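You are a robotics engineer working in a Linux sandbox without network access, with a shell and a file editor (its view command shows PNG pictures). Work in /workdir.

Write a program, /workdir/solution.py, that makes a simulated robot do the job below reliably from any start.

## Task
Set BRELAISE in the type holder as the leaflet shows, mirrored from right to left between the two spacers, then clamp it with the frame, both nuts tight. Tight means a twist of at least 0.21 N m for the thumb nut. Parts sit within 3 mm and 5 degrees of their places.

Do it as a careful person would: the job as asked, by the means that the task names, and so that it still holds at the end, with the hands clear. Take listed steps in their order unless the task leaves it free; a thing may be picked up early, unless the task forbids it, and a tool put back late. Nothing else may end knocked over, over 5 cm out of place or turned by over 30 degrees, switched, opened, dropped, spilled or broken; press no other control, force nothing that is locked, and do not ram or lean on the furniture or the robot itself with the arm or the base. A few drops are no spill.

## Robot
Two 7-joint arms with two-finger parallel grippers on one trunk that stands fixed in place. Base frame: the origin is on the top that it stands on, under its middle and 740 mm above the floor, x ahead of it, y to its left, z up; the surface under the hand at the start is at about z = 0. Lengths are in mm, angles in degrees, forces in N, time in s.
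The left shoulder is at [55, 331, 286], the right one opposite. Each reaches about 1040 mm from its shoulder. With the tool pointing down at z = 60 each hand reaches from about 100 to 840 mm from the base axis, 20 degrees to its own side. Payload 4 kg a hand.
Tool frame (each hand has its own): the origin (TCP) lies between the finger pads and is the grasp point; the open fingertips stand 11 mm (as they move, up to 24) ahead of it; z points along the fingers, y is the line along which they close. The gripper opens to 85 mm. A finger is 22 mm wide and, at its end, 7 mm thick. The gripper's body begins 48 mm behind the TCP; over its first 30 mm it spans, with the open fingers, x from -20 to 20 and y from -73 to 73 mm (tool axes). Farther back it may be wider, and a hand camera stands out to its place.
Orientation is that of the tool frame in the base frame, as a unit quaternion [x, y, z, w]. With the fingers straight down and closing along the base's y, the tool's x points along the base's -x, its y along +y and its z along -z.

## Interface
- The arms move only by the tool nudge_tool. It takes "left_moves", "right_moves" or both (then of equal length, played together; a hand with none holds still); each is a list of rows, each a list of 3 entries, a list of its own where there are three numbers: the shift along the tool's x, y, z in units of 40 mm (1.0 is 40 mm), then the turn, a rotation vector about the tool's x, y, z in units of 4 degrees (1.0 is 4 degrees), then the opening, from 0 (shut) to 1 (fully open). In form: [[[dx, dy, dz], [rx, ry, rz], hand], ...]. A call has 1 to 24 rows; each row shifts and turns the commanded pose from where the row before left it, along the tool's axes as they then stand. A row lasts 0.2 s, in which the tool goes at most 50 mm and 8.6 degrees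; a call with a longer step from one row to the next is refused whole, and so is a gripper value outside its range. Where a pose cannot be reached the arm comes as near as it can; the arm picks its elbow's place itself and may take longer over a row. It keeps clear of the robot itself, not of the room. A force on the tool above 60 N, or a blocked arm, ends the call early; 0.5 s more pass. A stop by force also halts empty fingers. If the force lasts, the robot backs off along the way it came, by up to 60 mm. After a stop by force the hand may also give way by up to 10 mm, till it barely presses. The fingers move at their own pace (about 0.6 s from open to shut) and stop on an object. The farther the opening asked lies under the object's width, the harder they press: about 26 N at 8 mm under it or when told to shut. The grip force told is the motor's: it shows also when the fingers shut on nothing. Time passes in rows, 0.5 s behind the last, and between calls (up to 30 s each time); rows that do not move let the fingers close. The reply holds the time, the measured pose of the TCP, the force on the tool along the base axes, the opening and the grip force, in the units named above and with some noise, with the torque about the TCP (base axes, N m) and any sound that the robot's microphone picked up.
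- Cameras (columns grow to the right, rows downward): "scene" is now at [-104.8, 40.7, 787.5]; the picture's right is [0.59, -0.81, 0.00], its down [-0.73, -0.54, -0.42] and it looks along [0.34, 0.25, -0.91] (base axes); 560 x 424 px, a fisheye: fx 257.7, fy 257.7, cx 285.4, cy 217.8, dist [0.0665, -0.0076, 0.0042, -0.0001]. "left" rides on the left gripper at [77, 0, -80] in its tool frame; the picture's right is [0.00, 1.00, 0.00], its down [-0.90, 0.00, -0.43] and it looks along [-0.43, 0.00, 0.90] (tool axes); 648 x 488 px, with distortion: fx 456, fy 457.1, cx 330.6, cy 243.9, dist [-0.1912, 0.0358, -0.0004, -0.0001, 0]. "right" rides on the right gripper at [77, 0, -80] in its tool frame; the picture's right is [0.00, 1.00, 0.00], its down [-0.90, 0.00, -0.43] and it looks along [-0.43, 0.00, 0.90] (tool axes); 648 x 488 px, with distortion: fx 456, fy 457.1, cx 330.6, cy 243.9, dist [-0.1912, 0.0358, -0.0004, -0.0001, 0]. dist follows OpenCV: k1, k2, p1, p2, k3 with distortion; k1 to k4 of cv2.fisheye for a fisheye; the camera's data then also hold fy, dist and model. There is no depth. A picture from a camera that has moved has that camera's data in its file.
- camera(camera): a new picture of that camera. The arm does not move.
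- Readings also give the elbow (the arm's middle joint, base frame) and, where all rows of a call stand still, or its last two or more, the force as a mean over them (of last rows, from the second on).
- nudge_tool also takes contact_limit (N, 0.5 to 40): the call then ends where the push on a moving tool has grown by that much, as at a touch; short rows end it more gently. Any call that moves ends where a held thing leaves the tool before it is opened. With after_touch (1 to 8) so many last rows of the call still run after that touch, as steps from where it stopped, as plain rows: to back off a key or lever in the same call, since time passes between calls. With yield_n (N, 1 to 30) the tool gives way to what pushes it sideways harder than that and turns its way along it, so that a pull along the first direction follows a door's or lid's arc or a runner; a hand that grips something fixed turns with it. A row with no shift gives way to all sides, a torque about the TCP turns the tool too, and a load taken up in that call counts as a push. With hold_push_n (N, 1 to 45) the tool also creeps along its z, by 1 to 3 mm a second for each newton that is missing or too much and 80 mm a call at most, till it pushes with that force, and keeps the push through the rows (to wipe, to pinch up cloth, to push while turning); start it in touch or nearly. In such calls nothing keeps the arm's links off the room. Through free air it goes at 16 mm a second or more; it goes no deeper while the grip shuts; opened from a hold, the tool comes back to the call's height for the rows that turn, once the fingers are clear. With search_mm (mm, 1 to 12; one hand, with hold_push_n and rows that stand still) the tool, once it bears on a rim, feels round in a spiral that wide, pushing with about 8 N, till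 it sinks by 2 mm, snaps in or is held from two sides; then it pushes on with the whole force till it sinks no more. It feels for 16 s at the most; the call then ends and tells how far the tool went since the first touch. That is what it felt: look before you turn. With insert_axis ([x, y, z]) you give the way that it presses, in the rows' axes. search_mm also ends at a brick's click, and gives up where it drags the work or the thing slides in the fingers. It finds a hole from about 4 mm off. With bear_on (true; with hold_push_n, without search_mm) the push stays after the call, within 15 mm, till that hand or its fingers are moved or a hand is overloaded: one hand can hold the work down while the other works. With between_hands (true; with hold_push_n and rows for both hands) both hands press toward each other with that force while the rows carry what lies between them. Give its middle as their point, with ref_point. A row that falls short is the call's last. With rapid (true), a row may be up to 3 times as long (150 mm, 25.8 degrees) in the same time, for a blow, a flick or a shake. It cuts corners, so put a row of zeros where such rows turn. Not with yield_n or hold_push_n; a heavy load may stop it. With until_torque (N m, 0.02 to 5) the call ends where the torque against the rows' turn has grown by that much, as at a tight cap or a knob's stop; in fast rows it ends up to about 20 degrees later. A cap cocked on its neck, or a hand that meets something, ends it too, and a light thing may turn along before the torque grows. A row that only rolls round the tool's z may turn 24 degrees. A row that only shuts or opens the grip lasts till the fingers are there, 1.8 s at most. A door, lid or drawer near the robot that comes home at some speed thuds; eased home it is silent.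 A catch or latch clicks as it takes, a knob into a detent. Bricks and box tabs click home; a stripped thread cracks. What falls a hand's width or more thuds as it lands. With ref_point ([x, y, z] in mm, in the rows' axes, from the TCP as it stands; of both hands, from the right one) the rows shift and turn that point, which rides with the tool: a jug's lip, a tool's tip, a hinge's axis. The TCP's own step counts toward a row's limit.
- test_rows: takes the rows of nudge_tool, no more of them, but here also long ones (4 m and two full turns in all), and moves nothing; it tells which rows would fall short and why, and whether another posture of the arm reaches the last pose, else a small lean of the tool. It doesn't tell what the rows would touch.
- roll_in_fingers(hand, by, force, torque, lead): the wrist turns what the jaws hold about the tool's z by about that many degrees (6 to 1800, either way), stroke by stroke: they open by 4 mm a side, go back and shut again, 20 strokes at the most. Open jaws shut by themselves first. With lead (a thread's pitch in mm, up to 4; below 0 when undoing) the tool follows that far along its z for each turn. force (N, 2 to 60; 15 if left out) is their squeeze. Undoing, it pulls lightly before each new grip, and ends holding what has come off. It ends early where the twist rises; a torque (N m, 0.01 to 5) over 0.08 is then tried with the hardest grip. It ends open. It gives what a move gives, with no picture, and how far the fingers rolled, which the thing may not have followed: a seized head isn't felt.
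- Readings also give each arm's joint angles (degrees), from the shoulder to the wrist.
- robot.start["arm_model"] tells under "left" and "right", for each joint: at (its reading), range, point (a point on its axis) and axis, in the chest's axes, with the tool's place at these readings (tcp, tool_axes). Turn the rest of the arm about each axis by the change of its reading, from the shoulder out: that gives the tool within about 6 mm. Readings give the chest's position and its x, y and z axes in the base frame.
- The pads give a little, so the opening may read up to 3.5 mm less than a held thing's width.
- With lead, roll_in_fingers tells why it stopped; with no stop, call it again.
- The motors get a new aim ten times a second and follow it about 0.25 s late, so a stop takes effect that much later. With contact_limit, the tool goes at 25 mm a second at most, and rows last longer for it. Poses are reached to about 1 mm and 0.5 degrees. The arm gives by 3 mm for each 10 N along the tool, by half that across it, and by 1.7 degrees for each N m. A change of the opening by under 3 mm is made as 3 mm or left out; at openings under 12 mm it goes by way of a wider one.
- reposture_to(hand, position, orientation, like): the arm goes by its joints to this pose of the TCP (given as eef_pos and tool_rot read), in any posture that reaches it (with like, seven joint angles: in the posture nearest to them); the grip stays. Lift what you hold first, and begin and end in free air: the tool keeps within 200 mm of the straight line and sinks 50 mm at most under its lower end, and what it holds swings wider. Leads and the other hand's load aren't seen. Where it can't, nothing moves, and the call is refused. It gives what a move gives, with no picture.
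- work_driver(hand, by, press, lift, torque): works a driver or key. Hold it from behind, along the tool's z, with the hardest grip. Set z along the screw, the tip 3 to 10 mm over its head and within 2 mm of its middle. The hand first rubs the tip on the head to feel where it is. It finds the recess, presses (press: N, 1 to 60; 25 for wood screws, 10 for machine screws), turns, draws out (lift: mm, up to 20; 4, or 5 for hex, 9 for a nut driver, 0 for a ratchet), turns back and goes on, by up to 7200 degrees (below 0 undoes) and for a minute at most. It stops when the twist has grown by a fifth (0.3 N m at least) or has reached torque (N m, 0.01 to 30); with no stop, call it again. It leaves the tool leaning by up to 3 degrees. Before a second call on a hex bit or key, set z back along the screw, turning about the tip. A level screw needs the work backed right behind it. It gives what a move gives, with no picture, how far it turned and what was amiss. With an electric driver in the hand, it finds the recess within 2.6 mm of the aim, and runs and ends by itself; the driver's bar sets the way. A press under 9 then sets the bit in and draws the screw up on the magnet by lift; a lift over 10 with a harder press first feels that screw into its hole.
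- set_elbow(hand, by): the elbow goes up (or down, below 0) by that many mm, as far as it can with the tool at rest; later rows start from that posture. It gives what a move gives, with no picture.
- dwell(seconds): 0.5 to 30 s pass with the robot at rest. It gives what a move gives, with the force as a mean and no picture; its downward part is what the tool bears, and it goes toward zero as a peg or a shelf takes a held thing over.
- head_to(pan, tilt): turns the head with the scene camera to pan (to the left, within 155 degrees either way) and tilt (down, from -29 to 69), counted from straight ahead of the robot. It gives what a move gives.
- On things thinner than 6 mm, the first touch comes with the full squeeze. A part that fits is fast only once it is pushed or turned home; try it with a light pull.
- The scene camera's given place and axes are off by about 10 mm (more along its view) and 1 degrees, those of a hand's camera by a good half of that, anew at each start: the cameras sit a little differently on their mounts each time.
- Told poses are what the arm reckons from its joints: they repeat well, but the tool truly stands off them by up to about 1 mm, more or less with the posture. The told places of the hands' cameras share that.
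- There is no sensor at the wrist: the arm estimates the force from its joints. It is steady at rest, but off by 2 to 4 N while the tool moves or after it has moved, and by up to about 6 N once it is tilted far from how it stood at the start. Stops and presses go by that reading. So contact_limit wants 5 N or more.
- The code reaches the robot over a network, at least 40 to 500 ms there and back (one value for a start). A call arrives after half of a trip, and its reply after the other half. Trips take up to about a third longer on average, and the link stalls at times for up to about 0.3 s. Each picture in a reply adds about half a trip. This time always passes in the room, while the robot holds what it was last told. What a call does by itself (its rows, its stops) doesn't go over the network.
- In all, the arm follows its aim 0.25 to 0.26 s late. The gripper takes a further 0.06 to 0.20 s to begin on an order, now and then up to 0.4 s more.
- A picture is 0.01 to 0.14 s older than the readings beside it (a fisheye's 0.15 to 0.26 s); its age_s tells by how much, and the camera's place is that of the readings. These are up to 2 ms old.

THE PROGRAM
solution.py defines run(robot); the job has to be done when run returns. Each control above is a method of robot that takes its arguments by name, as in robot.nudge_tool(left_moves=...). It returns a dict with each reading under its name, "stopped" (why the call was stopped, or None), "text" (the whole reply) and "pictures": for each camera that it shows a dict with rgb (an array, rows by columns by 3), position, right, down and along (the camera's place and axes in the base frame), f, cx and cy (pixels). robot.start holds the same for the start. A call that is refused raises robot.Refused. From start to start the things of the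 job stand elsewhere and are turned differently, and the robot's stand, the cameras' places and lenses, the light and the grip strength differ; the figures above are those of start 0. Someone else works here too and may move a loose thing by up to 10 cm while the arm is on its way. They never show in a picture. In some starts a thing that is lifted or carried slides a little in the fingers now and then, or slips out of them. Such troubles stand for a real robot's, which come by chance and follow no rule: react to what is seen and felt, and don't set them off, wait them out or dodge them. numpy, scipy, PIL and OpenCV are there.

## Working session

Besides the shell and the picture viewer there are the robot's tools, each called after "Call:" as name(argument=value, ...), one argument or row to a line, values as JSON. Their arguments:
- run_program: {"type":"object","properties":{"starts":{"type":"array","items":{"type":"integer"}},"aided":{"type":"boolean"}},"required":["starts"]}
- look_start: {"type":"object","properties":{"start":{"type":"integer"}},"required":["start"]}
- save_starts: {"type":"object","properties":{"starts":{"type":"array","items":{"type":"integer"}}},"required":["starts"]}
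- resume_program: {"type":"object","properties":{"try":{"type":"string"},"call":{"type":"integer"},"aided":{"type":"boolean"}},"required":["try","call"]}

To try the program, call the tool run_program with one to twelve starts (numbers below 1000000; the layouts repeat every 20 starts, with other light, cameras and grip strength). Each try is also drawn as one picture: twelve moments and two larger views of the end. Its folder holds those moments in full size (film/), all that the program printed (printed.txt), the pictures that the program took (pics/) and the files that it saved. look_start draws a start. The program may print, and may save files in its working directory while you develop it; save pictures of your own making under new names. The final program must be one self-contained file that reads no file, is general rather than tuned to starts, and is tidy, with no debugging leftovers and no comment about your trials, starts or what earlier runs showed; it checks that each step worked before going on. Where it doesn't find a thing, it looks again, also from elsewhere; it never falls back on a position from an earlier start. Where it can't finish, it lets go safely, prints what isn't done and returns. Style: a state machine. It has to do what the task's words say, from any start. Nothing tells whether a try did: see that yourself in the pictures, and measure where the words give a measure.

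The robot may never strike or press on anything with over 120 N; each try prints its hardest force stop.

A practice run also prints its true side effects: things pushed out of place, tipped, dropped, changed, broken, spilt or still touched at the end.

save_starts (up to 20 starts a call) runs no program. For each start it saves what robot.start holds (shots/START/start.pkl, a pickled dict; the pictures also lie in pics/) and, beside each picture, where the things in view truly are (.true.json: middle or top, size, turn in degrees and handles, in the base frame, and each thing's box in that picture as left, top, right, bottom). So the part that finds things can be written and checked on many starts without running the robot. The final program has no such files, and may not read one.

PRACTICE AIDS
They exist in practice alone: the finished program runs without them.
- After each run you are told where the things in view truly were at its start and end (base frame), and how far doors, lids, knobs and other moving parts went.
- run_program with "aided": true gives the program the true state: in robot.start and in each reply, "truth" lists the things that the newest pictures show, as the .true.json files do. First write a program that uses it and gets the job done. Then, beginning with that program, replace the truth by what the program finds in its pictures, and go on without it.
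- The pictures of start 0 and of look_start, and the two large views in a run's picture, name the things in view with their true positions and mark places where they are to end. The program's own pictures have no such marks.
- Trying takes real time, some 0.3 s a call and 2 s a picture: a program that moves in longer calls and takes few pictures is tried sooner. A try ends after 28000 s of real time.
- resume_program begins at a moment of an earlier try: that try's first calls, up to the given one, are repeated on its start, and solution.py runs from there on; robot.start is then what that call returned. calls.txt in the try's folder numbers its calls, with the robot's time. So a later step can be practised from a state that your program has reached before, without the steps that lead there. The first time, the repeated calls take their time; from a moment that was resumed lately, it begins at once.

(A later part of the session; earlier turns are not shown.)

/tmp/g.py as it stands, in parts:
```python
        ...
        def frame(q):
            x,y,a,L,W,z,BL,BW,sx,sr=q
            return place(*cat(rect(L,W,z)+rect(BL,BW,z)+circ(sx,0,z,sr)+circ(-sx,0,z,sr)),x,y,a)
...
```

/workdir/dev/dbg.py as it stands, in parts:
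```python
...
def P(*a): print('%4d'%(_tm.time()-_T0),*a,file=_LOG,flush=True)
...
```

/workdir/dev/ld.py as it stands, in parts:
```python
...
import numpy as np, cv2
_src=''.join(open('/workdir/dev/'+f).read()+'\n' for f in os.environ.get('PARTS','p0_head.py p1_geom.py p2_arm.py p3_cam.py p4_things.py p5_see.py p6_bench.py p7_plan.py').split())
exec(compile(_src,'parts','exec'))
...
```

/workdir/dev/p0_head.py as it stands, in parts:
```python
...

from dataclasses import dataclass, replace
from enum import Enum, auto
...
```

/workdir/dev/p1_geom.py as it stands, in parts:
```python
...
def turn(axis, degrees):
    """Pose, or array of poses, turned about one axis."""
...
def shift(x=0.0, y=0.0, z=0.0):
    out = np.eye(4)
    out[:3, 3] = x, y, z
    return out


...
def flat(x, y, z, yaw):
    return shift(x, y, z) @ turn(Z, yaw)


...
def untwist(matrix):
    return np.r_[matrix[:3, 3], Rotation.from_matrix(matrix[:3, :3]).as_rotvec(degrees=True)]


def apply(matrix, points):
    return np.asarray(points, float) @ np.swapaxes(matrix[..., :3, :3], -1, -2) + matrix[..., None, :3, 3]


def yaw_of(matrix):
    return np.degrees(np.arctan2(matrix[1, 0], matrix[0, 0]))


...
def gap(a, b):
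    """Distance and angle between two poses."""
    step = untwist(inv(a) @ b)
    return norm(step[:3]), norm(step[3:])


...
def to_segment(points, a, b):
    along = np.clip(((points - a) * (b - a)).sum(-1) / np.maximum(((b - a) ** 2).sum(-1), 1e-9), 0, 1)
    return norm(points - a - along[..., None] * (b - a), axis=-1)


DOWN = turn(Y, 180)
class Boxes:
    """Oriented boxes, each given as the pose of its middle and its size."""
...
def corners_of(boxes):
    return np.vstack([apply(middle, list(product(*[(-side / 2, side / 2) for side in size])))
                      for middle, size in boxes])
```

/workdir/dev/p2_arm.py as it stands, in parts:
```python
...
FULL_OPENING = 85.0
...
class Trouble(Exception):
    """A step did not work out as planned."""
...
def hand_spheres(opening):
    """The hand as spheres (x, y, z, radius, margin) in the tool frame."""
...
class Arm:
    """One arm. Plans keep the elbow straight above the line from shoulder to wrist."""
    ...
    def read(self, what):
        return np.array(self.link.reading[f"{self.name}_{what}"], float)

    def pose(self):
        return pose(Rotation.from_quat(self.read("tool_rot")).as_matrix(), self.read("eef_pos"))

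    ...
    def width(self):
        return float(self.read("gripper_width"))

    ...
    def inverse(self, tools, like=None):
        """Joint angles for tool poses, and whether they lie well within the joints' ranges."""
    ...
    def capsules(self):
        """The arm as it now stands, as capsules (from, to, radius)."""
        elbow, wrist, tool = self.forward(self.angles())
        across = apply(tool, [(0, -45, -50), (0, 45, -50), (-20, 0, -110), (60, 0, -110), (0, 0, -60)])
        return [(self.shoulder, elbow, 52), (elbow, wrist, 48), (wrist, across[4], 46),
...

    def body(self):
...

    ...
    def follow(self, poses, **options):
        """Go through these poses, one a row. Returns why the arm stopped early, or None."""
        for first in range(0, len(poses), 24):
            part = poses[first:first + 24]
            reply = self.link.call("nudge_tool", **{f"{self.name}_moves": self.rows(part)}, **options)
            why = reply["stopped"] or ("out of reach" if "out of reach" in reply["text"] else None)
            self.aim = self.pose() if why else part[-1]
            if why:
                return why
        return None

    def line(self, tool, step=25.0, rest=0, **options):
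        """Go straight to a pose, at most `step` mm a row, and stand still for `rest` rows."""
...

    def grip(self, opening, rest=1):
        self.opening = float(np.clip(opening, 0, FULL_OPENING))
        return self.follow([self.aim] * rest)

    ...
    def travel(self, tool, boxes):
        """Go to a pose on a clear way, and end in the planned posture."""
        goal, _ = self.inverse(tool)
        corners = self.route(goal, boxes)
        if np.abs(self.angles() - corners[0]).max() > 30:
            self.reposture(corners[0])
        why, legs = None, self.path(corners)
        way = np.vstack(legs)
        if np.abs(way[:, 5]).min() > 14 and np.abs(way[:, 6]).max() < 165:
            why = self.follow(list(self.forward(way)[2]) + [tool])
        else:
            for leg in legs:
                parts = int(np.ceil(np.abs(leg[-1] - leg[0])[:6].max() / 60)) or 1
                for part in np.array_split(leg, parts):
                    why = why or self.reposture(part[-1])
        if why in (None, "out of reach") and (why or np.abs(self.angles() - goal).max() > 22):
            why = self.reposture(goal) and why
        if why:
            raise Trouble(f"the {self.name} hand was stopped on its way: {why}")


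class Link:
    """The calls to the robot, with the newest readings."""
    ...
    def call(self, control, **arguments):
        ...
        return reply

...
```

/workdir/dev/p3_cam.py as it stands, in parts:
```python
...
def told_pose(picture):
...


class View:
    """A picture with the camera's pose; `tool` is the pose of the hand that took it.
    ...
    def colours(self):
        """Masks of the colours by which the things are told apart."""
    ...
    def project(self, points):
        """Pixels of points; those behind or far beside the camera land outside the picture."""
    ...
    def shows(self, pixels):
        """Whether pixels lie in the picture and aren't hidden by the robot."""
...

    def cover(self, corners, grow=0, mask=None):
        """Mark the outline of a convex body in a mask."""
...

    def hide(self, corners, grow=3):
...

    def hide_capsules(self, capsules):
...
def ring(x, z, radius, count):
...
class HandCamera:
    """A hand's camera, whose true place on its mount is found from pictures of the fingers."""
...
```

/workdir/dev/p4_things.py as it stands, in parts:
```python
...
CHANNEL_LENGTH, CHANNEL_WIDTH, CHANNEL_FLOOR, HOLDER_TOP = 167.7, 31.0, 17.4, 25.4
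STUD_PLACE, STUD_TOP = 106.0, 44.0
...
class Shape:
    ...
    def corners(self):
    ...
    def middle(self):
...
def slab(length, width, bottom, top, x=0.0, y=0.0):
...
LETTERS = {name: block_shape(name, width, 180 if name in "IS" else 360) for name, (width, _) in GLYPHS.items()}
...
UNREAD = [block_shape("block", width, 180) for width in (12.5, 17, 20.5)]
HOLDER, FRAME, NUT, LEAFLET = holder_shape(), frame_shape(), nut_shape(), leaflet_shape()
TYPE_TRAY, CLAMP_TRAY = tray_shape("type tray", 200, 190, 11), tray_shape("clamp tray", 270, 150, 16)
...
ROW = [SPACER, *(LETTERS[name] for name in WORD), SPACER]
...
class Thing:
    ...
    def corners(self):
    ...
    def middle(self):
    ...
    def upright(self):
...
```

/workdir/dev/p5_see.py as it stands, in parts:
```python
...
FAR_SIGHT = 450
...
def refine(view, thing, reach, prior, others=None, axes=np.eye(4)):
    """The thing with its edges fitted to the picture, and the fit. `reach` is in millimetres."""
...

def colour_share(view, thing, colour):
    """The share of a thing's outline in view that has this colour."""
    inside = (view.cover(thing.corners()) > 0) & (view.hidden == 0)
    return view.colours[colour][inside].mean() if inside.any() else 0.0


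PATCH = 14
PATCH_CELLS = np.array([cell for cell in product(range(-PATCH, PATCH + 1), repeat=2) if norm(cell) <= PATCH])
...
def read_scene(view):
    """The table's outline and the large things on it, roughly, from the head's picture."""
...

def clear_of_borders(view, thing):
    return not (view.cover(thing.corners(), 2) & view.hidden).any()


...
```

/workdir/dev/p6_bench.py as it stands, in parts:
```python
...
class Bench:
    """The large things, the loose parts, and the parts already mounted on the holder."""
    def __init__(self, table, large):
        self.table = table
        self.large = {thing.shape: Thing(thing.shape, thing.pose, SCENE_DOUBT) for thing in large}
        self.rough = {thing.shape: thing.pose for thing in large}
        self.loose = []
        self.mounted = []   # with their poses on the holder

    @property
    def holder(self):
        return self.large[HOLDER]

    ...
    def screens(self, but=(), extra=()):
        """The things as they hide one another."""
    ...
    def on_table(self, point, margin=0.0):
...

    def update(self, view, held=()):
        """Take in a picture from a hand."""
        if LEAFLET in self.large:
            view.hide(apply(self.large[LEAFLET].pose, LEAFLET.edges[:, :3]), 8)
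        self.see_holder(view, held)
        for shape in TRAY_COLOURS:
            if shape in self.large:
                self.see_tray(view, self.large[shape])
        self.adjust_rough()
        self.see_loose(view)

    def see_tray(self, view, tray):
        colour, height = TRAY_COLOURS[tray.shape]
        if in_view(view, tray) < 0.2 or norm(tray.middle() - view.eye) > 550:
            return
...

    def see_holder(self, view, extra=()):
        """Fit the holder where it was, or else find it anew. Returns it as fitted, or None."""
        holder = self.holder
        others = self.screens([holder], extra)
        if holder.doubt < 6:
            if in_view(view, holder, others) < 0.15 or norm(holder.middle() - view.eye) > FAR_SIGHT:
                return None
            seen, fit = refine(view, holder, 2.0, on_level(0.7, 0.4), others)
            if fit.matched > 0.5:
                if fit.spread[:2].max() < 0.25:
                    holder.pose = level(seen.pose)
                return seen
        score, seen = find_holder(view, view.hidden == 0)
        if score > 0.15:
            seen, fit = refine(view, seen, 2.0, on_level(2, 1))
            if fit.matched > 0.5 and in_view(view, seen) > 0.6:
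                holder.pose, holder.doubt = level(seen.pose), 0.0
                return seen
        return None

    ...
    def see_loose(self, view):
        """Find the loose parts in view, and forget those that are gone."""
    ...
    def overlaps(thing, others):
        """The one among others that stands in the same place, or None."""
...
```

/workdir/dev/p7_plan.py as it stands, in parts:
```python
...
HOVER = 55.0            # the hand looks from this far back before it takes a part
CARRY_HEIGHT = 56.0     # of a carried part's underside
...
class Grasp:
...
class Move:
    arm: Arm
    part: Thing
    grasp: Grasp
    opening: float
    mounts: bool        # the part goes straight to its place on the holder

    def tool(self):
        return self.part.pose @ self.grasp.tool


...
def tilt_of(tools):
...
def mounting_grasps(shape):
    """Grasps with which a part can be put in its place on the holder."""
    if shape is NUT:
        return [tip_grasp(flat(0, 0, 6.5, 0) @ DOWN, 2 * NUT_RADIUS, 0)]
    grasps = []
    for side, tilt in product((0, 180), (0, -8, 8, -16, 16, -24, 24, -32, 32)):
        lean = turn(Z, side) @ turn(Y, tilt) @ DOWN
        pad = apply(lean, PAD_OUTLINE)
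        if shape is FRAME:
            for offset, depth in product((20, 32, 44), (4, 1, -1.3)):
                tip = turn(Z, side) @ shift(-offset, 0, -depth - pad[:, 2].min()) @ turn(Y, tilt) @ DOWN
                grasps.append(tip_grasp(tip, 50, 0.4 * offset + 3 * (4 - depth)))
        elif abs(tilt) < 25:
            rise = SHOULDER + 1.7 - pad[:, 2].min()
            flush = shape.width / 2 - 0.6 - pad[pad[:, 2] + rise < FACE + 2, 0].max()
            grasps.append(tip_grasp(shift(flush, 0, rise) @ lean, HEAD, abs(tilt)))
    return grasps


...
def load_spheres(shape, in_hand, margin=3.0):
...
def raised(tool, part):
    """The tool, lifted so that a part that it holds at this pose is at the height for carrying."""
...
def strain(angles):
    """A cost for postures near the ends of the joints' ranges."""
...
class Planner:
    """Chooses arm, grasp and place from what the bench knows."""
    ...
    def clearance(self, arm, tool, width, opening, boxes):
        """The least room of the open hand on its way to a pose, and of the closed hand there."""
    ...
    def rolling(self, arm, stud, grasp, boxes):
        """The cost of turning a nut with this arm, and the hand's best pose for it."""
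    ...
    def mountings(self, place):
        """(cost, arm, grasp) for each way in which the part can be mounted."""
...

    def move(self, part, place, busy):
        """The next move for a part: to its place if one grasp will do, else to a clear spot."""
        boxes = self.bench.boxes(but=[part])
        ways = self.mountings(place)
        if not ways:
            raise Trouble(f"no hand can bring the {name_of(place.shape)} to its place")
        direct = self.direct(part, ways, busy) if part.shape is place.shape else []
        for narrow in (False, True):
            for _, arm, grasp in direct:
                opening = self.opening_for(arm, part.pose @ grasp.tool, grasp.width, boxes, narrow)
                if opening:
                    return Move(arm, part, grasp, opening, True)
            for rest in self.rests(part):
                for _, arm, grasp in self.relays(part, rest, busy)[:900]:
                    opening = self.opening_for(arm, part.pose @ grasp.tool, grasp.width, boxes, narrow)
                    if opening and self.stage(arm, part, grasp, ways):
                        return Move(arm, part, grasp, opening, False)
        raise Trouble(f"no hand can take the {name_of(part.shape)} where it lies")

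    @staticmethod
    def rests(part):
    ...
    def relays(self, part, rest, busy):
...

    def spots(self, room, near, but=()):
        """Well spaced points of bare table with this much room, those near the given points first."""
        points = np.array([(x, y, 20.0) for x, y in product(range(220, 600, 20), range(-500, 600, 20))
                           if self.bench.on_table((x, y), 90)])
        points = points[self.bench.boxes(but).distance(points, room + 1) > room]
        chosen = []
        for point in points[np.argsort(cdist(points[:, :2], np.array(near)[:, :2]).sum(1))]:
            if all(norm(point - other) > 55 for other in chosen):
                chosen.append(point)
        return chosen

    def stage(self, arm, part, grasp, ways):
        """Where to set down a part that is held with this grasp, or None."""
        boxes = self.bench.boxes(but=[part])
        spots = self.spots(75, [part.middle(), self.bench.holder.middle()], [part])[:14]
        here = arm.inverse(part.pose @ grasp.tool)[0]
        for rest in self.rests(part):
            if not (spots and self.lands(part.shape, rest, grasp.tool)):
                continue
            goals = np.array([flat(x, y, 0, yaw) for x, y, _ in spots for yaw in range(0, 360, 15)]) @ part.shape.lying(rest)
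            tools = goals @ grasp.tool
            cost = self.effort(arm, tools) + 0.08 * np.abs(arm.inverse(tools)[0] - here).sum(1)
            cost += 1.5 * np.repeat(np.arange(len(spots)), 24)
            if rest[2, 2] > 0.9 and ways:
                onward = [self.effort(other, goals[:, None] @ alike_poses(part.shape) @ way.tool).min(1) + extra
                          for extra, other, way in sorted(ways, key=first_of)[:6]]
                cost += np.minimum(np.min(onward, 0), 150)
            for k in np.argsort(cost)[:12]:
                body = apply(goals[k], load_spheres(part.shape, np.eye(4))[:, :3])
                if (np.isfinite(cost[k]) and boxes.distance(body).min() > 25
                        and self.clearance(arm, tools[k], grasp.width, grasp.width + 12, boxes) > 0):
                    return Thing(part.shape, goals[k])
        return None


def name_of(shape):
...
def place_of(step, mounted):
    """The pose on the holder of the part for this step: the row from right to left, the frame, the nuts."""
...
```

```bash
cd /workdir/dev; cat > p8_hands.py <<'E'


# ---------------------------------------------------------------------------------------------
# Skills of the working hand
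# ---------------------------------------------------------------------------------------------

SAFE_HEIGHT = 52.0      # above every part that may lie about unseen
UNSEEN_PARTS = Thing(Shape("unseen", [slab(3000, 3000, 0, 34)], None), np.eye(4))
UNSEEN_ROOM = Boxes([slab(400, 1600, 0, 280, x=560)])


class Hands:
    """One arm works while the other is parked beside the table."""

    def __init__(self, robot):
        self.link = Link(robot)
        self.arms = left, right = [Arm(self.link, name) for name in ("left", "right")]
        left.other, right.other = right, left
        self.arm = left
        self.bench = None
        self.held = None    # the part in the fingers, with its pose in the tool frame
        self.looks = []     # where the camera stood when it looked for something

    def hold(self, part):
        self.held = part
        self.arm.load = part and load_spheres(part.shape, part.pose)

    def holds(self):
        return self.held is not None and self.arm.width() > 6

    def aloft(self, arm, tool):
        """A pose, raised until hand and load clear what may lie on the table."""
        spheres = hand_spheres(round(max(arm.opening, arm.width()), 1))
        spheres = spheres if arm.load is None else np.vstack([spheres, arm.load])
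        lowest = (apply(tool, spheres[:, :3])[:, 2] - spheres[:, 3]).min()
        return shift(z=max(SAFE_HEIGHT - lowest, 0)) @ tool

    def go(self, tool, arm=None):
        """Rise, travel and come down to a pose."""
        arm = arm or self.arm
        distance, angle = gap(arm.aim, tool)
        if distance > 20 or angle > 12:
            arm.move(self.aloft(arm, arm.aim))
            arm.travel(self.aloft(arm, tool), self.bench.boxes(extra=[UNSEEN_PARTS]))
        arm.move(tool)

    def park(self, arm):
        if arm.parked:
            return
        tool = shift(*arm.shoulder[:2]) @ turn(Z, 80 * arm.side) @ flat(380, 0, 300, 180) @ DOWN
        if self.bench:
            self.go(tool, arm)
        else:
            arm.move(shift(z=max(350 - arm.aim[2, 3], 0)) @ arm.aim)
            arm.travel(tool, UNSEEN_ROOM)
        arm.parked = True

    def engage(self, arm):
        self.park(arm.other)
        self.arm, arm.parked = arm, False
        if not arm.camera.calibrated:
            self.calibrate()
        return arm

    def calibrate(self):
        """Find the place of the hand's camera from its fingers, seen against bare table."""
        arm, boxes = self.arm, self.bench.boxes(extra=[UNSEEN_PARTS])
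        for x, y, _ in self.bench.spots(70, [arm.shoulder + [400, 0, 0], self.bench.holder.middle()])[:8]:
            tools = shift(x, y, 105) @ turn(Z, range(0, 360, 30)) @ DOWN @ shift(55)
            angles, fits = arm.inverse(tools)
            for k in np.argsort(strain(angles) + np.abs(angles - arm.angles()).max(1)):
                if fits[k] and arm.room(angles[k], boxes, FULL_OPENING) > 0:
                    self.go(tools[k])
                    shots = []
                    for opening in (FULL_OPENING, 38):
                        arm.grip(opening, 4)
                        shots.append((self.link.picture(arm.name), arm.width()))
                    if arm.camera.calibrate(shots):
                        return
                    break
        raise Trouble(f"the {arm.name} camera doesn't show its fingers plainly")

    def survey(self, pan, tilt):
        """The head's view of the table."""
        self.link.call("head_to", pan=pan, tilt=tilt)
        self.link.call("dwell", seconds=0.5)
        picture = self.link.picture("scene")
        view = View(picture, told_pose(picture))
        view.hide_capsules(self.arm.body() + self.arm.capsules() + self.arm.other.capsules())
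        return view

    def observe(self):
        """Take a picture with the working hand, and bring what is known up to date."""
        arm = self.arm
        view = arm.camera.view(self.link.picture(arm.name), arm.pose(), arm.width())
        view.hide_capsules(arm.body() + arm.other.capsules())
        if self.held:
            self.hold(see_held(view, self.held))
            for box in Thing(self.held.shape, view.tool @ self.held.pose).boxes(0.5):
                view.hide(corners_of([box]))
        self.bench.update(view)
        return view

    def look_at(self, point, distance=320):
        """Observe a point from a side not tried before. Returns False if no camera gets to see it."""
        leans = [np.eye(4)] + [turn(Z, side) @ turn(Y, tilt) @ turn(Z, -side)
                               for tilt in (18, 36) for side in range(0, 360, 45)]
        turns = np.vstack([lean @ turn(Z, range(0, 360, 20)) @ DOWN for lean in leans])
        options = []
        for arm in self.arms:
            cameras = turns @ arm.camera.mount
            sights = cameras[:, :3, :3] @ [0, -0.12, 1]
            eyes = point - distance * sights
            tools = turns.copy()
            tools[:, :3, 3] = eyes - cameras[:, :3, 3]
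            angles, fits = arm.inverse(tools)
            cost = 0.5 * np.abs(angles - arm.angles()).max(1) + tilt_of(tools) + 300 * (1 + sights[:, 2])
            cost += strain(angles) + 60 * (arm is not self.arm) + 1000 * (sights[:, 2] > -0.7)
            if self.looks:
                cost += np.maximum(130 - cdist(eyes, self.looks), 0).sum(1)
            options += [(cost[k], arm, tools[k], angles[k], eyes[k]) for k in np.flatnonzero(fits & (cost < 1000))]
        boxes = self.bench.boxes(extra=[UNSEEN_PARTS])
        for _, arm, tool, angles, eye in sorted(options, key=first_of):
            sight = np.linspace(eye, point, 30)
            open_sight = min((to_segment(sight, a, b) - radius).min() for a, b, radius in arm.body()) > 15
            if open_sight and arm.room(angles, boxes, FULL_OPENING, other=False) > 5:
                self.engage(arm)
                arm.opening = FULL_OPENING
                self.go(tool)
                self.looks.append(eye)
                self.observe()
                return True
        return False

    def tool_for(self, where):
        """The tool's pose that puts the held part at a pose on the holder."""
        return self.bench.holder.pose @ where @ inv(self.held.pose)

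    def miss(self, where):
        """How the held part stands off a pose on the holder, along and about the holder's axes."""
        return untwist(inv(self.bench.holder.pose @ where) @ self.arm.pose() @ self.held.pose)

    def align(self, where):
        """Bring the held part to a pose on the holder, by pictures and the arm's readings."""
        for _ in range(4):
            self.arm.steer(self.tool_for(where))
            self.observe()
            if (np.abs(self.miss(where)) < [0.5, 0.3, 1, 1, 1, 0.6]).all():
                return

    def release(self, spare):
        """Open the fingers a little, draw back along them and rise."""
        arm = self.arm
        arm.grip(arm.width() + spare, 3)
        self.hold(None)
        arm.move(arm.aim @ shift(z=-HOVER), step=14)
E
cat > p9_job.py <<'E'


# ---------------------------------------------------------------------------------------------
# The job, as a state machine
# ---------------------------------------------------------------------------------------------

STEPS = [*ROW, FRAME, NUT, NUT]
MOST_TROUBLES = 8       # for each step
MOST_STATES = 90        # for each step


class State(Enum):
    SURVEY = auto()
    CHOOSE = auto()
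    SEARCH = auto()
    APPROACH = auto()
    GRASP = auto()
    SET_DOWN = auto()
    SET_BLOCK = auto()
    LAY_FRAME = auto()
    SCREW_NUT = auto()
    CHECK = auto()
    RECOVER = auto()
    FINISH = auto()
    DONE = auto()


class Job:
    """Each state is a method that returns the next state. Any trouble leads to RECOVER."""

    def __init__(self, robot):
        self.robot = robot
        self.hands = Hands(robot)
        self.bench = self.planner = None
        self.move = None
        self.last_seen = None
        self.troubles = Counter()
        self.states = Counter()

    def run(self):
        state = State.SURVEY
        while state is not State.DONE:
            self.states[self.step] += 1
            if self.states[self.step] == MOST_STATES or self.troubles[self.step] == MOST_TROUBLES:
                state = State.FINISH
            try:
                state = getattr(self, state.name.lower())()
            except (Trouble, self.robot.Refused) as trouble:
                print(f"{state.name}: {trouble}")
                self.troubles[self.step] += 1
                state = State.DONE if state is State.FINISH else State.RECOVER

    @property
    def step(self):
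        return len(self.bench.mounted) if self.bench else -1

    @property
    def place(self):
        """The part of this step, at its pose on the holder."""
        return place_of(self.step, self.bench.mounted)

    @property
    def goal(self):
        """The same in the base frame."""
        return Thing(self.place.shape, self.bench.holder.pose @ self.place.pose)

    def survey(self):
        hands = self.hands
        for arm in hands.arms:
            hands.park(arm)
        for pan, tilt in ((0, 62), (25, 58), (-25, 58), (0, 48), (50, 62), (-50, 62)):
            table, things = read_scene(hands.survey(pan, tilt))
            if any(thing.shape is HOLDER for thing in things):
                self.bench = hands.bench = Bench(table, things)
                self.planner = Planner(self.bench, hands.arms)
                return State.CHOOSE
        raise Trouble("the type holder isn't to be seen")

    def choose(self):
        bench = self.bench
        if self.step == len(STEPS):
            return State.FINISH
        if bench.holder.doubt:
            self.hands.look_at(bench.holder.middle(), 290)
            return State.CHOOSE
        shape = self.place.shape
        parts = [part for part in bench.loose if part.shape is shape]
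        if not parts and shape.name in LETTERS:
            parts = [part for part in bench.loose if part.shape in UNREAD and not part.upright()]
        if not parts:
            return State.SEARCH
        self.move = self.planner.best_move(parts, self.goal, self.hands.arm)
        return State.APPROACH

    def search(self):
        bench = self.bench
        home = bench.large.get(TYPE_TRAY if self.place.shape in ROW else CLAMP_TRAY, bench.holder)
        point = bench.next_unseen(home.middle() if self.last_seen is None else self.last_seen)
        if point is None:
            bench.forget_seen()
            raise Trouble(f"the {name_of(self.place.shape)} isn't to be seen")
        self.hands.look_at(point)
        return State.CHOOSE

    def approach(self):
        move, hands = self.move, self.hands
        self.last_seen = move.part.middle()
        arm = hands.engage(move.arm)
        arm.opening = move.opening
        hands.go(move.tool() @ shift(z=-HOVER))
        hands.observe()
        part = self.bench.again(move.part)
        if part:
            move.part = part
            if self.planner.clearance(arm, move.tool(), move.grasp.width, move.opening, self.bench.boxes([part])) > -0.3:
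                return State.GRASP
        self.bench.forget_seen()
        return State.CHOOSE

    def grasp(self):
        move, hands, arm = self.move, self.hands, self.hands.arm
        tool = move.tool()
        arm.move(tool @ shift(z=-28), step=14)
        if arm.line(tool, step=5, contact_limit=10):
            raise Trouble(f"the fingers met something beside the {name_of(move.part.shape)}")
        arm.grip(0)
        if not -5 < arm.width() - move.grasp.width < 3 + 3 * (move.part.shape in UNREAD):
            raise Trouble(f"the fingers missed the {name_of(move.part.shape)}")
        self.bench.loose.remove(move.part)
        hands.hold(Thing(move.part.shape, centred(inv(arm.pose()) @ move.part.pose, inv(move.grasp.tool))))
        arm.move(raised(arm.aim, move.part), step=12)
        if not move.mounts:
            return State.SET_DOWN
        return {FRAME: State.LAY_FRAME, NUT: State.SCREW_NUT}.get(move.part.shape, State.SET_BLOCK)

    def set_down(self):
        hands, arm = self.hands, self.hands.arm
        ways = self.planner.mountings(self.goal)
        goal = None
        for _ in range(4):
            part = Thing(hands.held.shape, arm.pose() @ hands.held.pose)
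            if goal and self.bench.boxes().distance(goal.corners()).min() > 20:
                break
            goal = self.planner.stage(arm, part, Grasp(inv(hands.held.pose), arm.width(), 0), ways)
            if not goal:
                raise Trouble(f"there is no room to set down the {name_of(part.shape)}")
            hands.go(raised(goal.pose @ inv(hands.held.pose), goal))
            hands.observe()
        tool = goal.pose @ inv(hands.held.pose)
        arm.move(shift(z=8) @ tool, step=14)
        arm.line(shift(z=-1) @ tool, step=2.5, contact_limit=8)
        self.bench.loose.append(goal)
        self.last_seen = goal.middle()
        hands.release(12)
        hands.observe()
        return State.CHOOSE

    def set_block(self):
        hands, arm, place = self.hands, self.hands.arm, self.place
        depth = HOLDER_TOP - CHANNEL_FLOOR
        room = place.pose[0, 3] - place.shape.width / 2 + CHANNEL_LENGTH / 2
        beside = shift(-2.5) @ place.pose
        hands.go(hands.tool_for(shift(z=CARRY_HEIGHT - CHANNEL_FLOOR) @ beside))
        hands.observe()
        arm.move(hands.tool_for(shift(z=depth + 12) @ beside), step=10)
        beside = shift(-min(2.5, room / 2)) @ place.pose
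        hands.align(shift(z=depth + 4) @ beside)
        arm.slide(self.bench.holder.pose, [(0, 0, -3.5), (0, 0, -3.5)])
        if hands.miss(beside)[2] > depth - 1.5:
            arm.slide(self.bench.holder.pose, [(0, 0.7, 0)] * 2 + [(0, -0.7, 0)] * 4 + [(0, 0.7, 0)] * 2)
        if hands.miss(beside)[2] > depth - 1.5:
            raise Trouble(f"the {name_of(place.shape)} doesn't enter the channel")
        arm.slide(self.bench.holder.pose, [(0, 0, -(hands.miss(beside)[2] + 0.3) / 2)] * 2)
        tight = CHANNEL_LENGTH / 2 - sum(shape.width for shape in ROW[:self.step]) - place.shape.width / 2
        push = tight + 0.6 - beside[0, 3] - hands.miss(beside)[0]
        arm.slide(self.bench.holder.pose, [(push / 3, 0, 0)] * 3)
        self.bench.mounted.append(Thing(place.shape, shift(hands.miss(place.pose)[0]) @ place.pose))
        hands.release(9)
        return State.CHECK

    def lay_frame(self):
        hands, arm, place = self.hands, self.hands.arm, self.place
        hands.go(hands.tool_for(shift(z=35) @ place.pose))
        hands.observe()
        over = STUD_TOP + 3 - place.pose[2, 3]
        hands.align(shift(z=over) @ place.pose)
        arm.slide(self.bench.holder.pose, [(0, 0, -2)] * 4)
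        hands.observe()
        arm.slide(self.bench.holder.pose, [(0, 0, -(hands.miss(place.pose)[2] + 0.5) / 5)] * 5)
        hands.observe()
        self.bench.mounted.append(place)
        hands.release(12)
        return State.CHECK

    def screw_nut(self):
        hands, arm, place = self.hands, self.hands.arm, self.place
        boxes = self.bench.boxes()
        _, tool = self.planner.rolling(arm, self.goal.pose, Grasp(inv(hands.held.pose), 28, 0), boxes)
        seat = inv(self.bench.holder.pose) @ tool @ hands.held.pose
        over = STUD_TOP + 3 - seat[2, 3]
        hands.go(hands.tool_for(shift(z=over + 20) @ seat))
        hands.observe()
        hands.align(shift(z=over) @ seat)
        arm.slide(self.bench.holder.pose, [(0, 0, -1.5)] * 4)
        hands.observe()
        for _ in range(4):
            hands.link.call("roll_in_fingers", hand=arm.name, by=720, force=15, torque=0.3, lead=1.0)
            hands.link.picture(arm.name)
        arm.aim, arm.opening = arm.pose(), arm.width()
        self.bench.mounted.append(place)
        hands.release(9)
        return State.CHECK

    def check(self):
        self.hands.observe()
        self.last_seen = None
        self.bench.forget_seen()
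        return State.CHOOSE

    def recover(self):
        hands, arm = self.hands, self.hands.arm
        if not self.bench:
            return State.SURVEY
        arm.follow([arm.aim] * 3)
        if hands.holds():
            arm.move(hands.aloft(arm, arm.aim), step=10)
            hands.observe()
            return State.SET_DOWN
        if hands.held:
            self.last_seen = arm.aim[:3, 3]
            self.bench.forget_seen()
        hands.release(9)
        hands.observe()
        return State.CHOOSE

    def finish(self):
        hands = self.hands
        hands.go(shift(z=120) @ hands.arm.aim)
        for shape in STEPS[max(self.step, 0):]:
            print(f"Not done: {name_of(shape)}")
        return State.DONE


def run(robot):
    Job(robot).run()
E
python - <<'E'
import re
def sub(f,a,b,n=1):
    s=open(f).read(); assert s.count(a)>=1,(f,a); s=s.replace(a,b) if n==0 else s.replace(a,b,n); open(f,'w').write(s)
sub('p0_head.py','from dataclasses','from collections import Counter\nfrom dataclasses')
sub('p2_arm.py','''    def grip(self, opening, rest=1):''','''    def move(self, tool, step=25.0):
        """Go straight to a pose, where nothing should be in the way."""
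        if max(gap(self.aim, tool)) > 0.05:
            self.expect(self.line(tool, step))

    def slide(self, axes, steps):
        """Shift by these steps, one a row, along the axes of a pose."""
        self.expect(self.follow([shift(*axes[:3, :3] @ total) @ self.aim for total in np.cumsum(steps, 0)]))

    def steer(self, tool):
        """Go to a pose close by, and make up for what the arm falls short."""
        for _ in range(4):
            self.move(tool @ inv(self.pose()) @ self.aim, step=8)
            distance, angle = gap(self.pose(), tool)
            if distance < 0.3 and angle < 0.25:
                return

    def expect(self, why):
        if why:
            raise Trouble(f"the {self.name} hand was stopped: {why}")

    def grip(self, opening, rest=1):''')
sub('p2_arm.py','''        if why:
            raise Trouble(f"the {self.name} hand was stopped on its way: {why}")
''','''        self.expect(why)
''')
sub('p5_see.py','''def clear_of_borders''','''def centred(in_hand, planned):
    """A part's pose in the tool frame once the jaws have squared it up."""
    x, _, z, _, pitch, _ = untwist(in_hand @ inv(planned))
    return shift(x, 0, z) @ turn(Y, pitch) @ planned


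def see_held(view, held):
    """The held part, with its pose in the tool frame fitted to the picture."""
    expected = Thing(held.shape, view.tool @ held.pose)
    seen, fit = refine(view, expected, 1.2, [1.5, 0.3, 0.4, 0.5, 1.5, 0.5], axes=view.tool)
    return Thing(held.shape, inv(view.tool) @ seen.pose) if fit.matched > 0.5 else held


def clear_of_borders''')
sub('p5_see.py','''def colour_share(view, thing, colour):
    """The share of a thing's outline in view that has this colour."""
    inside = (view.cover(thing.corners()) > 0) & (view.hidden == 0)
    return view.colours[colour][inside].mean() if inside.any() else 0.0


''','')
sub('p6_bench.py','''        self.mounted = []   # with their poses on the holder
''','''        self.mounted = []   # with their poses on the holder
        self.cells = np.array([(x, y, 12.0) for x, y in product(range(-150, 720, 30), range(-900, 901, 30))
                               if self.on_table((x, y), 10)])
        self.unseen = np.ones(len(self.cells), bool)
''')
sub('p6_bench.py','''    def update(self, view, held=()):''','''    def spots(self, room, near, but=()):
        """Well spaced points of bare table with this much room, those near the given points first."""
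        points = np.array([(x, y, 20.0) for x, y in product(range(220, 600, 20), range(-500, 600, 20))
                           if self.on_table((x, y), 90)])
        points = points[self.boxes(but).distance(points, room + 1) > room]
        chosen = []
        for point in points[np.argsort(cdist(points[:, :2], np.array(near)[:, :2]).sum(1))]:
            if all(norm(point - other) > 55 for other in chosen):
                chosen.append(point)
        return chosen

    def next_unseen(self, near):
        """The middle of the unseen patch of table that is nearest to a point, or None."""
        cells = self.cells[self.unseen]
        if not len(cells):
            return None
        nearest = cells[norm(cells - near, axis=1).argmin()]
        self.unseen &= norm(self.cells - nearest, axis=1) > 45
        return cells[norm(cells - nearest, axis=1) < 110].mean(0)

    def forget_seen(self):
        self.unseen[:] = True

    def again(self, part):
        """The same part as the newest picture shows it, if it is still in its place."""
        seen = self.overlaps(part, self.loose)
        if seen and seen.shape is part.shape:
            poses = seen.pose @ turn(Z, range(0, 360, part.shape.period))
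            seen.pose = poses[norm(poses[:, :3, :3] - part.pose[:3, :3], axis=(1, 2)).argmin()]
            distance, angle = gap(seen.pose, part.pose)
            if distance < 8 and angle < 12:
                return seen
        return None

    def update(self, view):''')
sub('p6_bench.py','''        self.see_holder(view, held)
''','''        self.see_holder(view)
''')
sub('p6_bench.py','''        self.see_loose(view)

''','''        self.see_loose(view)
        shown = view.shows(view.project(self.cells[:, None] + ring(0, 0, 28, 8)[:, :3])).all(1)
        self.unseen &= ~(shown & (norm(self.cells - view.eye, axis=1) < FAR_SIGHT - 50))

''')
sub('p6_bench.py','def see_holder(self, view, extra=()):','def see_holder(self, view):')
sub('p6_bench.py','others = self.screens([holder], extra)','others = self.screens([holder])')
s=open('p7_plan.py').read()
a=s.index('    def spots('); b=s.index('    def stage(')
s=s[:a]+s[b:]
s=s.replace('self.spots(75','self.bench.spots(75')
s=s.replace('''    mounts: bool        # the part goes straight to its place on the holder
''','''    mounts: bool        # the part goes straight to its place on the holder
    cost: float
''')
s=s.replace('''            for _, arm, grasp in direct:''','''            for cost, arm, grasp in direct:''').replace('return Move(arm, part, grasp, opening, True)','return Move(arm, part, grasp, opening, True, cost + 200 * narrow)')
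s=s.replace('for _, arm, grasp in self.relays(','for cost, arm, grasp in self.relays(').replace('return Move(arm, part, grasp, opening, False)','return Move(arm, part, grasp, opening, False, cost + 100 + 200 * narrow)')
s=s.replace('''    def move(self, part, place, busy):
        """The next move for a part: to its place if one grasp will do, else to a clear spot."""
        boxes = self.bench.boxes(but=[part])
        ways = self.mountings(place)
        if not ways:
            raise Trouble(f"no hand can bring the {name_of(place.shape)} to its place")
''','''    def best_move(self, parts, place, busy):
        """The next move toward filling a place with one of these parts."""
        ways = self.mountings(place)
        if not ways:
            raise Trouble(f"no hand can bring the {name_of(place.shape)} to its place")
        moves = [move for part in parts if (move := self.move(part, place, ways, busy))]
        if not moves:
            raise Trouble(f"no hand can take the {name_of(place.shape)} where it lies")
        return min(moves, key=lambda move: move.cost)

    def move(self, part, place, ways, busy):
        """The next move for a part: to its place if one grasp will do, else to a clear spot."""
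        boxes = self.bench.boxes(but=[part])
''').replace('''        raise Trouble(f"no hand can take the {name_of(part.shape)} where it lies")

    @static''','''        return None

    @static''')
s=s.replace("shape.width / 2 - 0.6 - pad","shape.width / 2 - 1.2 - pad").replace("HEAD, abs(tilt)))","HEAD, 2 * abs(tilt)))")
open('p7_plan.py','w').write(s)
E
cat > dbg2.py <<'E'

_JOB=[None]
_init=Job.__init__
def _i(self,robot):
    _init(self,robot); _JOB[0]=self
Job.__init__=_i
def _snap():
    j=_JOB[0]; b=j.bench
    th=lambda t:(t.shape.name,t.shape.width,t.pose,t.doubt)
    return dict(cams={a.name:(a.camera.told,a.camera.mount,a.camera.calibrated,a.camera.white) for a in j.hands.arms},
        held=j.hands.held and th(j.hands.held),
        bench=b and dict(table=b.table,large=[th(t) for t in b.large.values()],loose=[th(t) for t in b.loose],mounted=[th(t) for t in b.mounted],rough={k.name:v for k,v in b.rough.items()}))
_EXTRA=_snap
def _wrap(name):
    f=getattr(Job,name)
    def g(self):
        P('==',name.upper(),'step',self.step)
        try: r=f(self)
        except Exception as e:
            P('!!',type(e).__name__,e)
            if not isinstance(e,Trouble):
                import traceback; P(traceback.format_exc())
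            raise
        if r is State.APPROACH:
            m=self.move; P('   move',m.arm.name,m.part.shape.name,m.part.middle(),'yaw %.0f'%yaw_of(m.part.pose),'mounts',m.mounts,'tilt %.0f open %.0f cost %.0f'%(tilt_of(m.tool()),m.opening,m.cost))
        return r
    setattr(Job,name,g)
for _s in State:
    if hasattr(Job,_s.name.lower()): _wrap(_s.name.lower())
_obs=Hands.observe
def _o(self,*a,**k):
    h0=self.held; H0=self.bench.holder.pose; v=_obs(self,*a,**k)
    d=untwist(inv(H0)@self.bench.holder.pose)
    P('   holder',self.bench.holder.pose[:2,3],'%.2f'%yaw_of(self.bench.holder.pose),'d',d[[0,1,5]],'loose',''.join(t.shape.name[0] if t.upright() else '('+t.shape.name[0]+')' for t in self.bench.loose),
      *(('held d',untwist(inv(shift(*apply(h0.pose,[h0.shape.middle])[0]))@self.held.pose@inv(h0.pose)@shift(*apply(h0.pose,[h0.shape.middle])[0]))) if h0 and self.held else ()))
    return v
Hands.observe=_o
_miss=Hands.miss
def _m(self,w):
    r=_miss(self,w); P('   miss',r,'aim-pose',self.arm.aim[:3,3]-self.arm.pose()[:3,3]); return r
Hands.miss=_m
_cal=HandCamera.calibrate
def _c(self,shots):
    r=_cal(self,shots); P('   calib',r,untwist(inv(self.told)@self.mount),self.white); return r
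HandCamera.calibrate=_c
E
cat > build.sh <<'E'
#!/bin/bash
# build.sh [dbg]
cd /workdir/dev
cat p0_head.py p1_geom.py p2_arm.py p3_cam.py p4_things.py p5_see.py p6_bench.py p7_plan.py p8_hands.py p9_job.py > /tmp/sol.py
if [ "$1" != "" ]; then cat dbg.py dbg2.py >> /tmp/sol.py; [ "$2" != "" ] && cat $2 >> /tmp/sol.py; fi
python -m py_compile /tmp/sol.py && cp /tmp/sol.py ../solution.py && wc -l ../solution.py
E
chmod +x build.sh; ./build.sh dbg; python -m pyflakes ../solution.py 2>&1 | head
```

```text
2206 ../solution.py
python3.13: No module named pyflakes
```

Call:
run_program(
  starts=[3],
  aided=true,
)

```text
start 3: the program ran to its end; ended at 497 s after 297 calls; force stops 1, the hardest at 68 N; side effects: none; picture: runs/012_start3/film.png
truly, at the start (base frame, mm): type holder middle [234.0, 25.0, 22.0], turned -90.0 degrees; letter b block middle [288.0, 314.0, 16.0], turned -89.0 degrees; letter r block middle [229.0, 221.0, 16.0], turned -89.0 degrees; letter e block middle [267.0, 174.0, 12.0], turned 81.0 degrees; letter l block middle [227.0, 313.0, 16.0], turned -89.0 degrees; letter a block middle [287.0, 360.0, 16.0], turned -89.0 degrees; letter i block middle [226.0, 359.0, 16.0], turned -89.0 degrees; letter s block middle [165.0, 357.0, 16.0], turned -89.0 degrees; letter e block middle [290.0, 222.0, 16.0], turned -89.0 degrees; blank spacer middle [167.0, 265.0, 14.0], turned -89.0 degrees; blank spacer middle [168.0, 219.0, 14.0], turned -89.0 degrees; clamp frame middle [192.0, -267.0, 19.0], turned -90.0 degrees; thumb nut middle [263.0, -197.0, 12.0], turned -90.0 degrees; thumb nut middle [263.0, -277.0, 12.0], turned -90.0 degrees; face cloth middle [246.0, 516.0, 18.0], its own corners [[344.0, 604.0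, 16.0], [155.0, 605.0, 7.0], [146.0, 453.0, 7.0], [344.0, 426.0, 11.0]], 39% lying open; face cloth tray middle [245.0, 515.0, 20.0], turned -90.0 degrees
truly, at the end (base frame, mm): type holder middle [234.0, 25.0, 22.0], turned -90.0 degrees; letter b block middle [195.0, -36.0, 28.0], turned -90.0 degrees; letter r block middle [195.0, -17.0, 28.0], turned -90.0 degrees; letter e block middle [195.0, 1.0, 28.0], turned -90.0 degrees; letter a block middle [195.0, 36.0, 28.0], turned -90.0 degrees; letter s block middle [165.0, 357.0, 16.0], turned -89.0 degrees; letter e block middle [269.0, 256.0, 16.0], turned -99.0 degrees; blank spacer middle [167.0, 265.0, 14.0], turned -89.0 degrees; blank spacer middle [195.0, -52.0, 26.0], turned 90.0 degrees; clamp frame middle [192.0, -267.0, 19.0], turned -90.0 degrees; letter t block middle [166.0, 311.0, 16.0], turned -89.0 degrees; brass type tray middle [228.0, 290.0, 6.0], turned -89.0 degrees; letter p block middle [228.0, 267.0, 16.0], turned -89.0 degrees; face cloth middle [246.0, 516.0, 18.0], its own corners [[344.0, 604.0, 16.0], [155.0, 605.0, 7.0], [146.0, 453.0, 7.0], [344.0, 426.0, 11.0]], 39% lying open; face cloth tray middle [245.0, 515.0, 20.0], turned -90.0 degrees
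SET_BLOCK: the left hand was stopped: stopped in row 1 (left hand): the force on the tool passed its limit at 68 N (the readings are from after the stop); the commanded pose is now the measured one
APPROACH: the right hand was stopped: out of reach
RECOVER: the right hand was stopped: out of reach
RECOVER: the right hand was stopped: out of reach
RECOVER: the right hand was stopped: out of reach
RECOVER: the right hand was stopped: out of reach
RECOVER: the right hand was stopped: out of reach
RECOVER: the right hand was stopped: out of reach
RECOVER: the right hand was stopped: out of reach
FINISH: the right hand was stopped: out of reach
```

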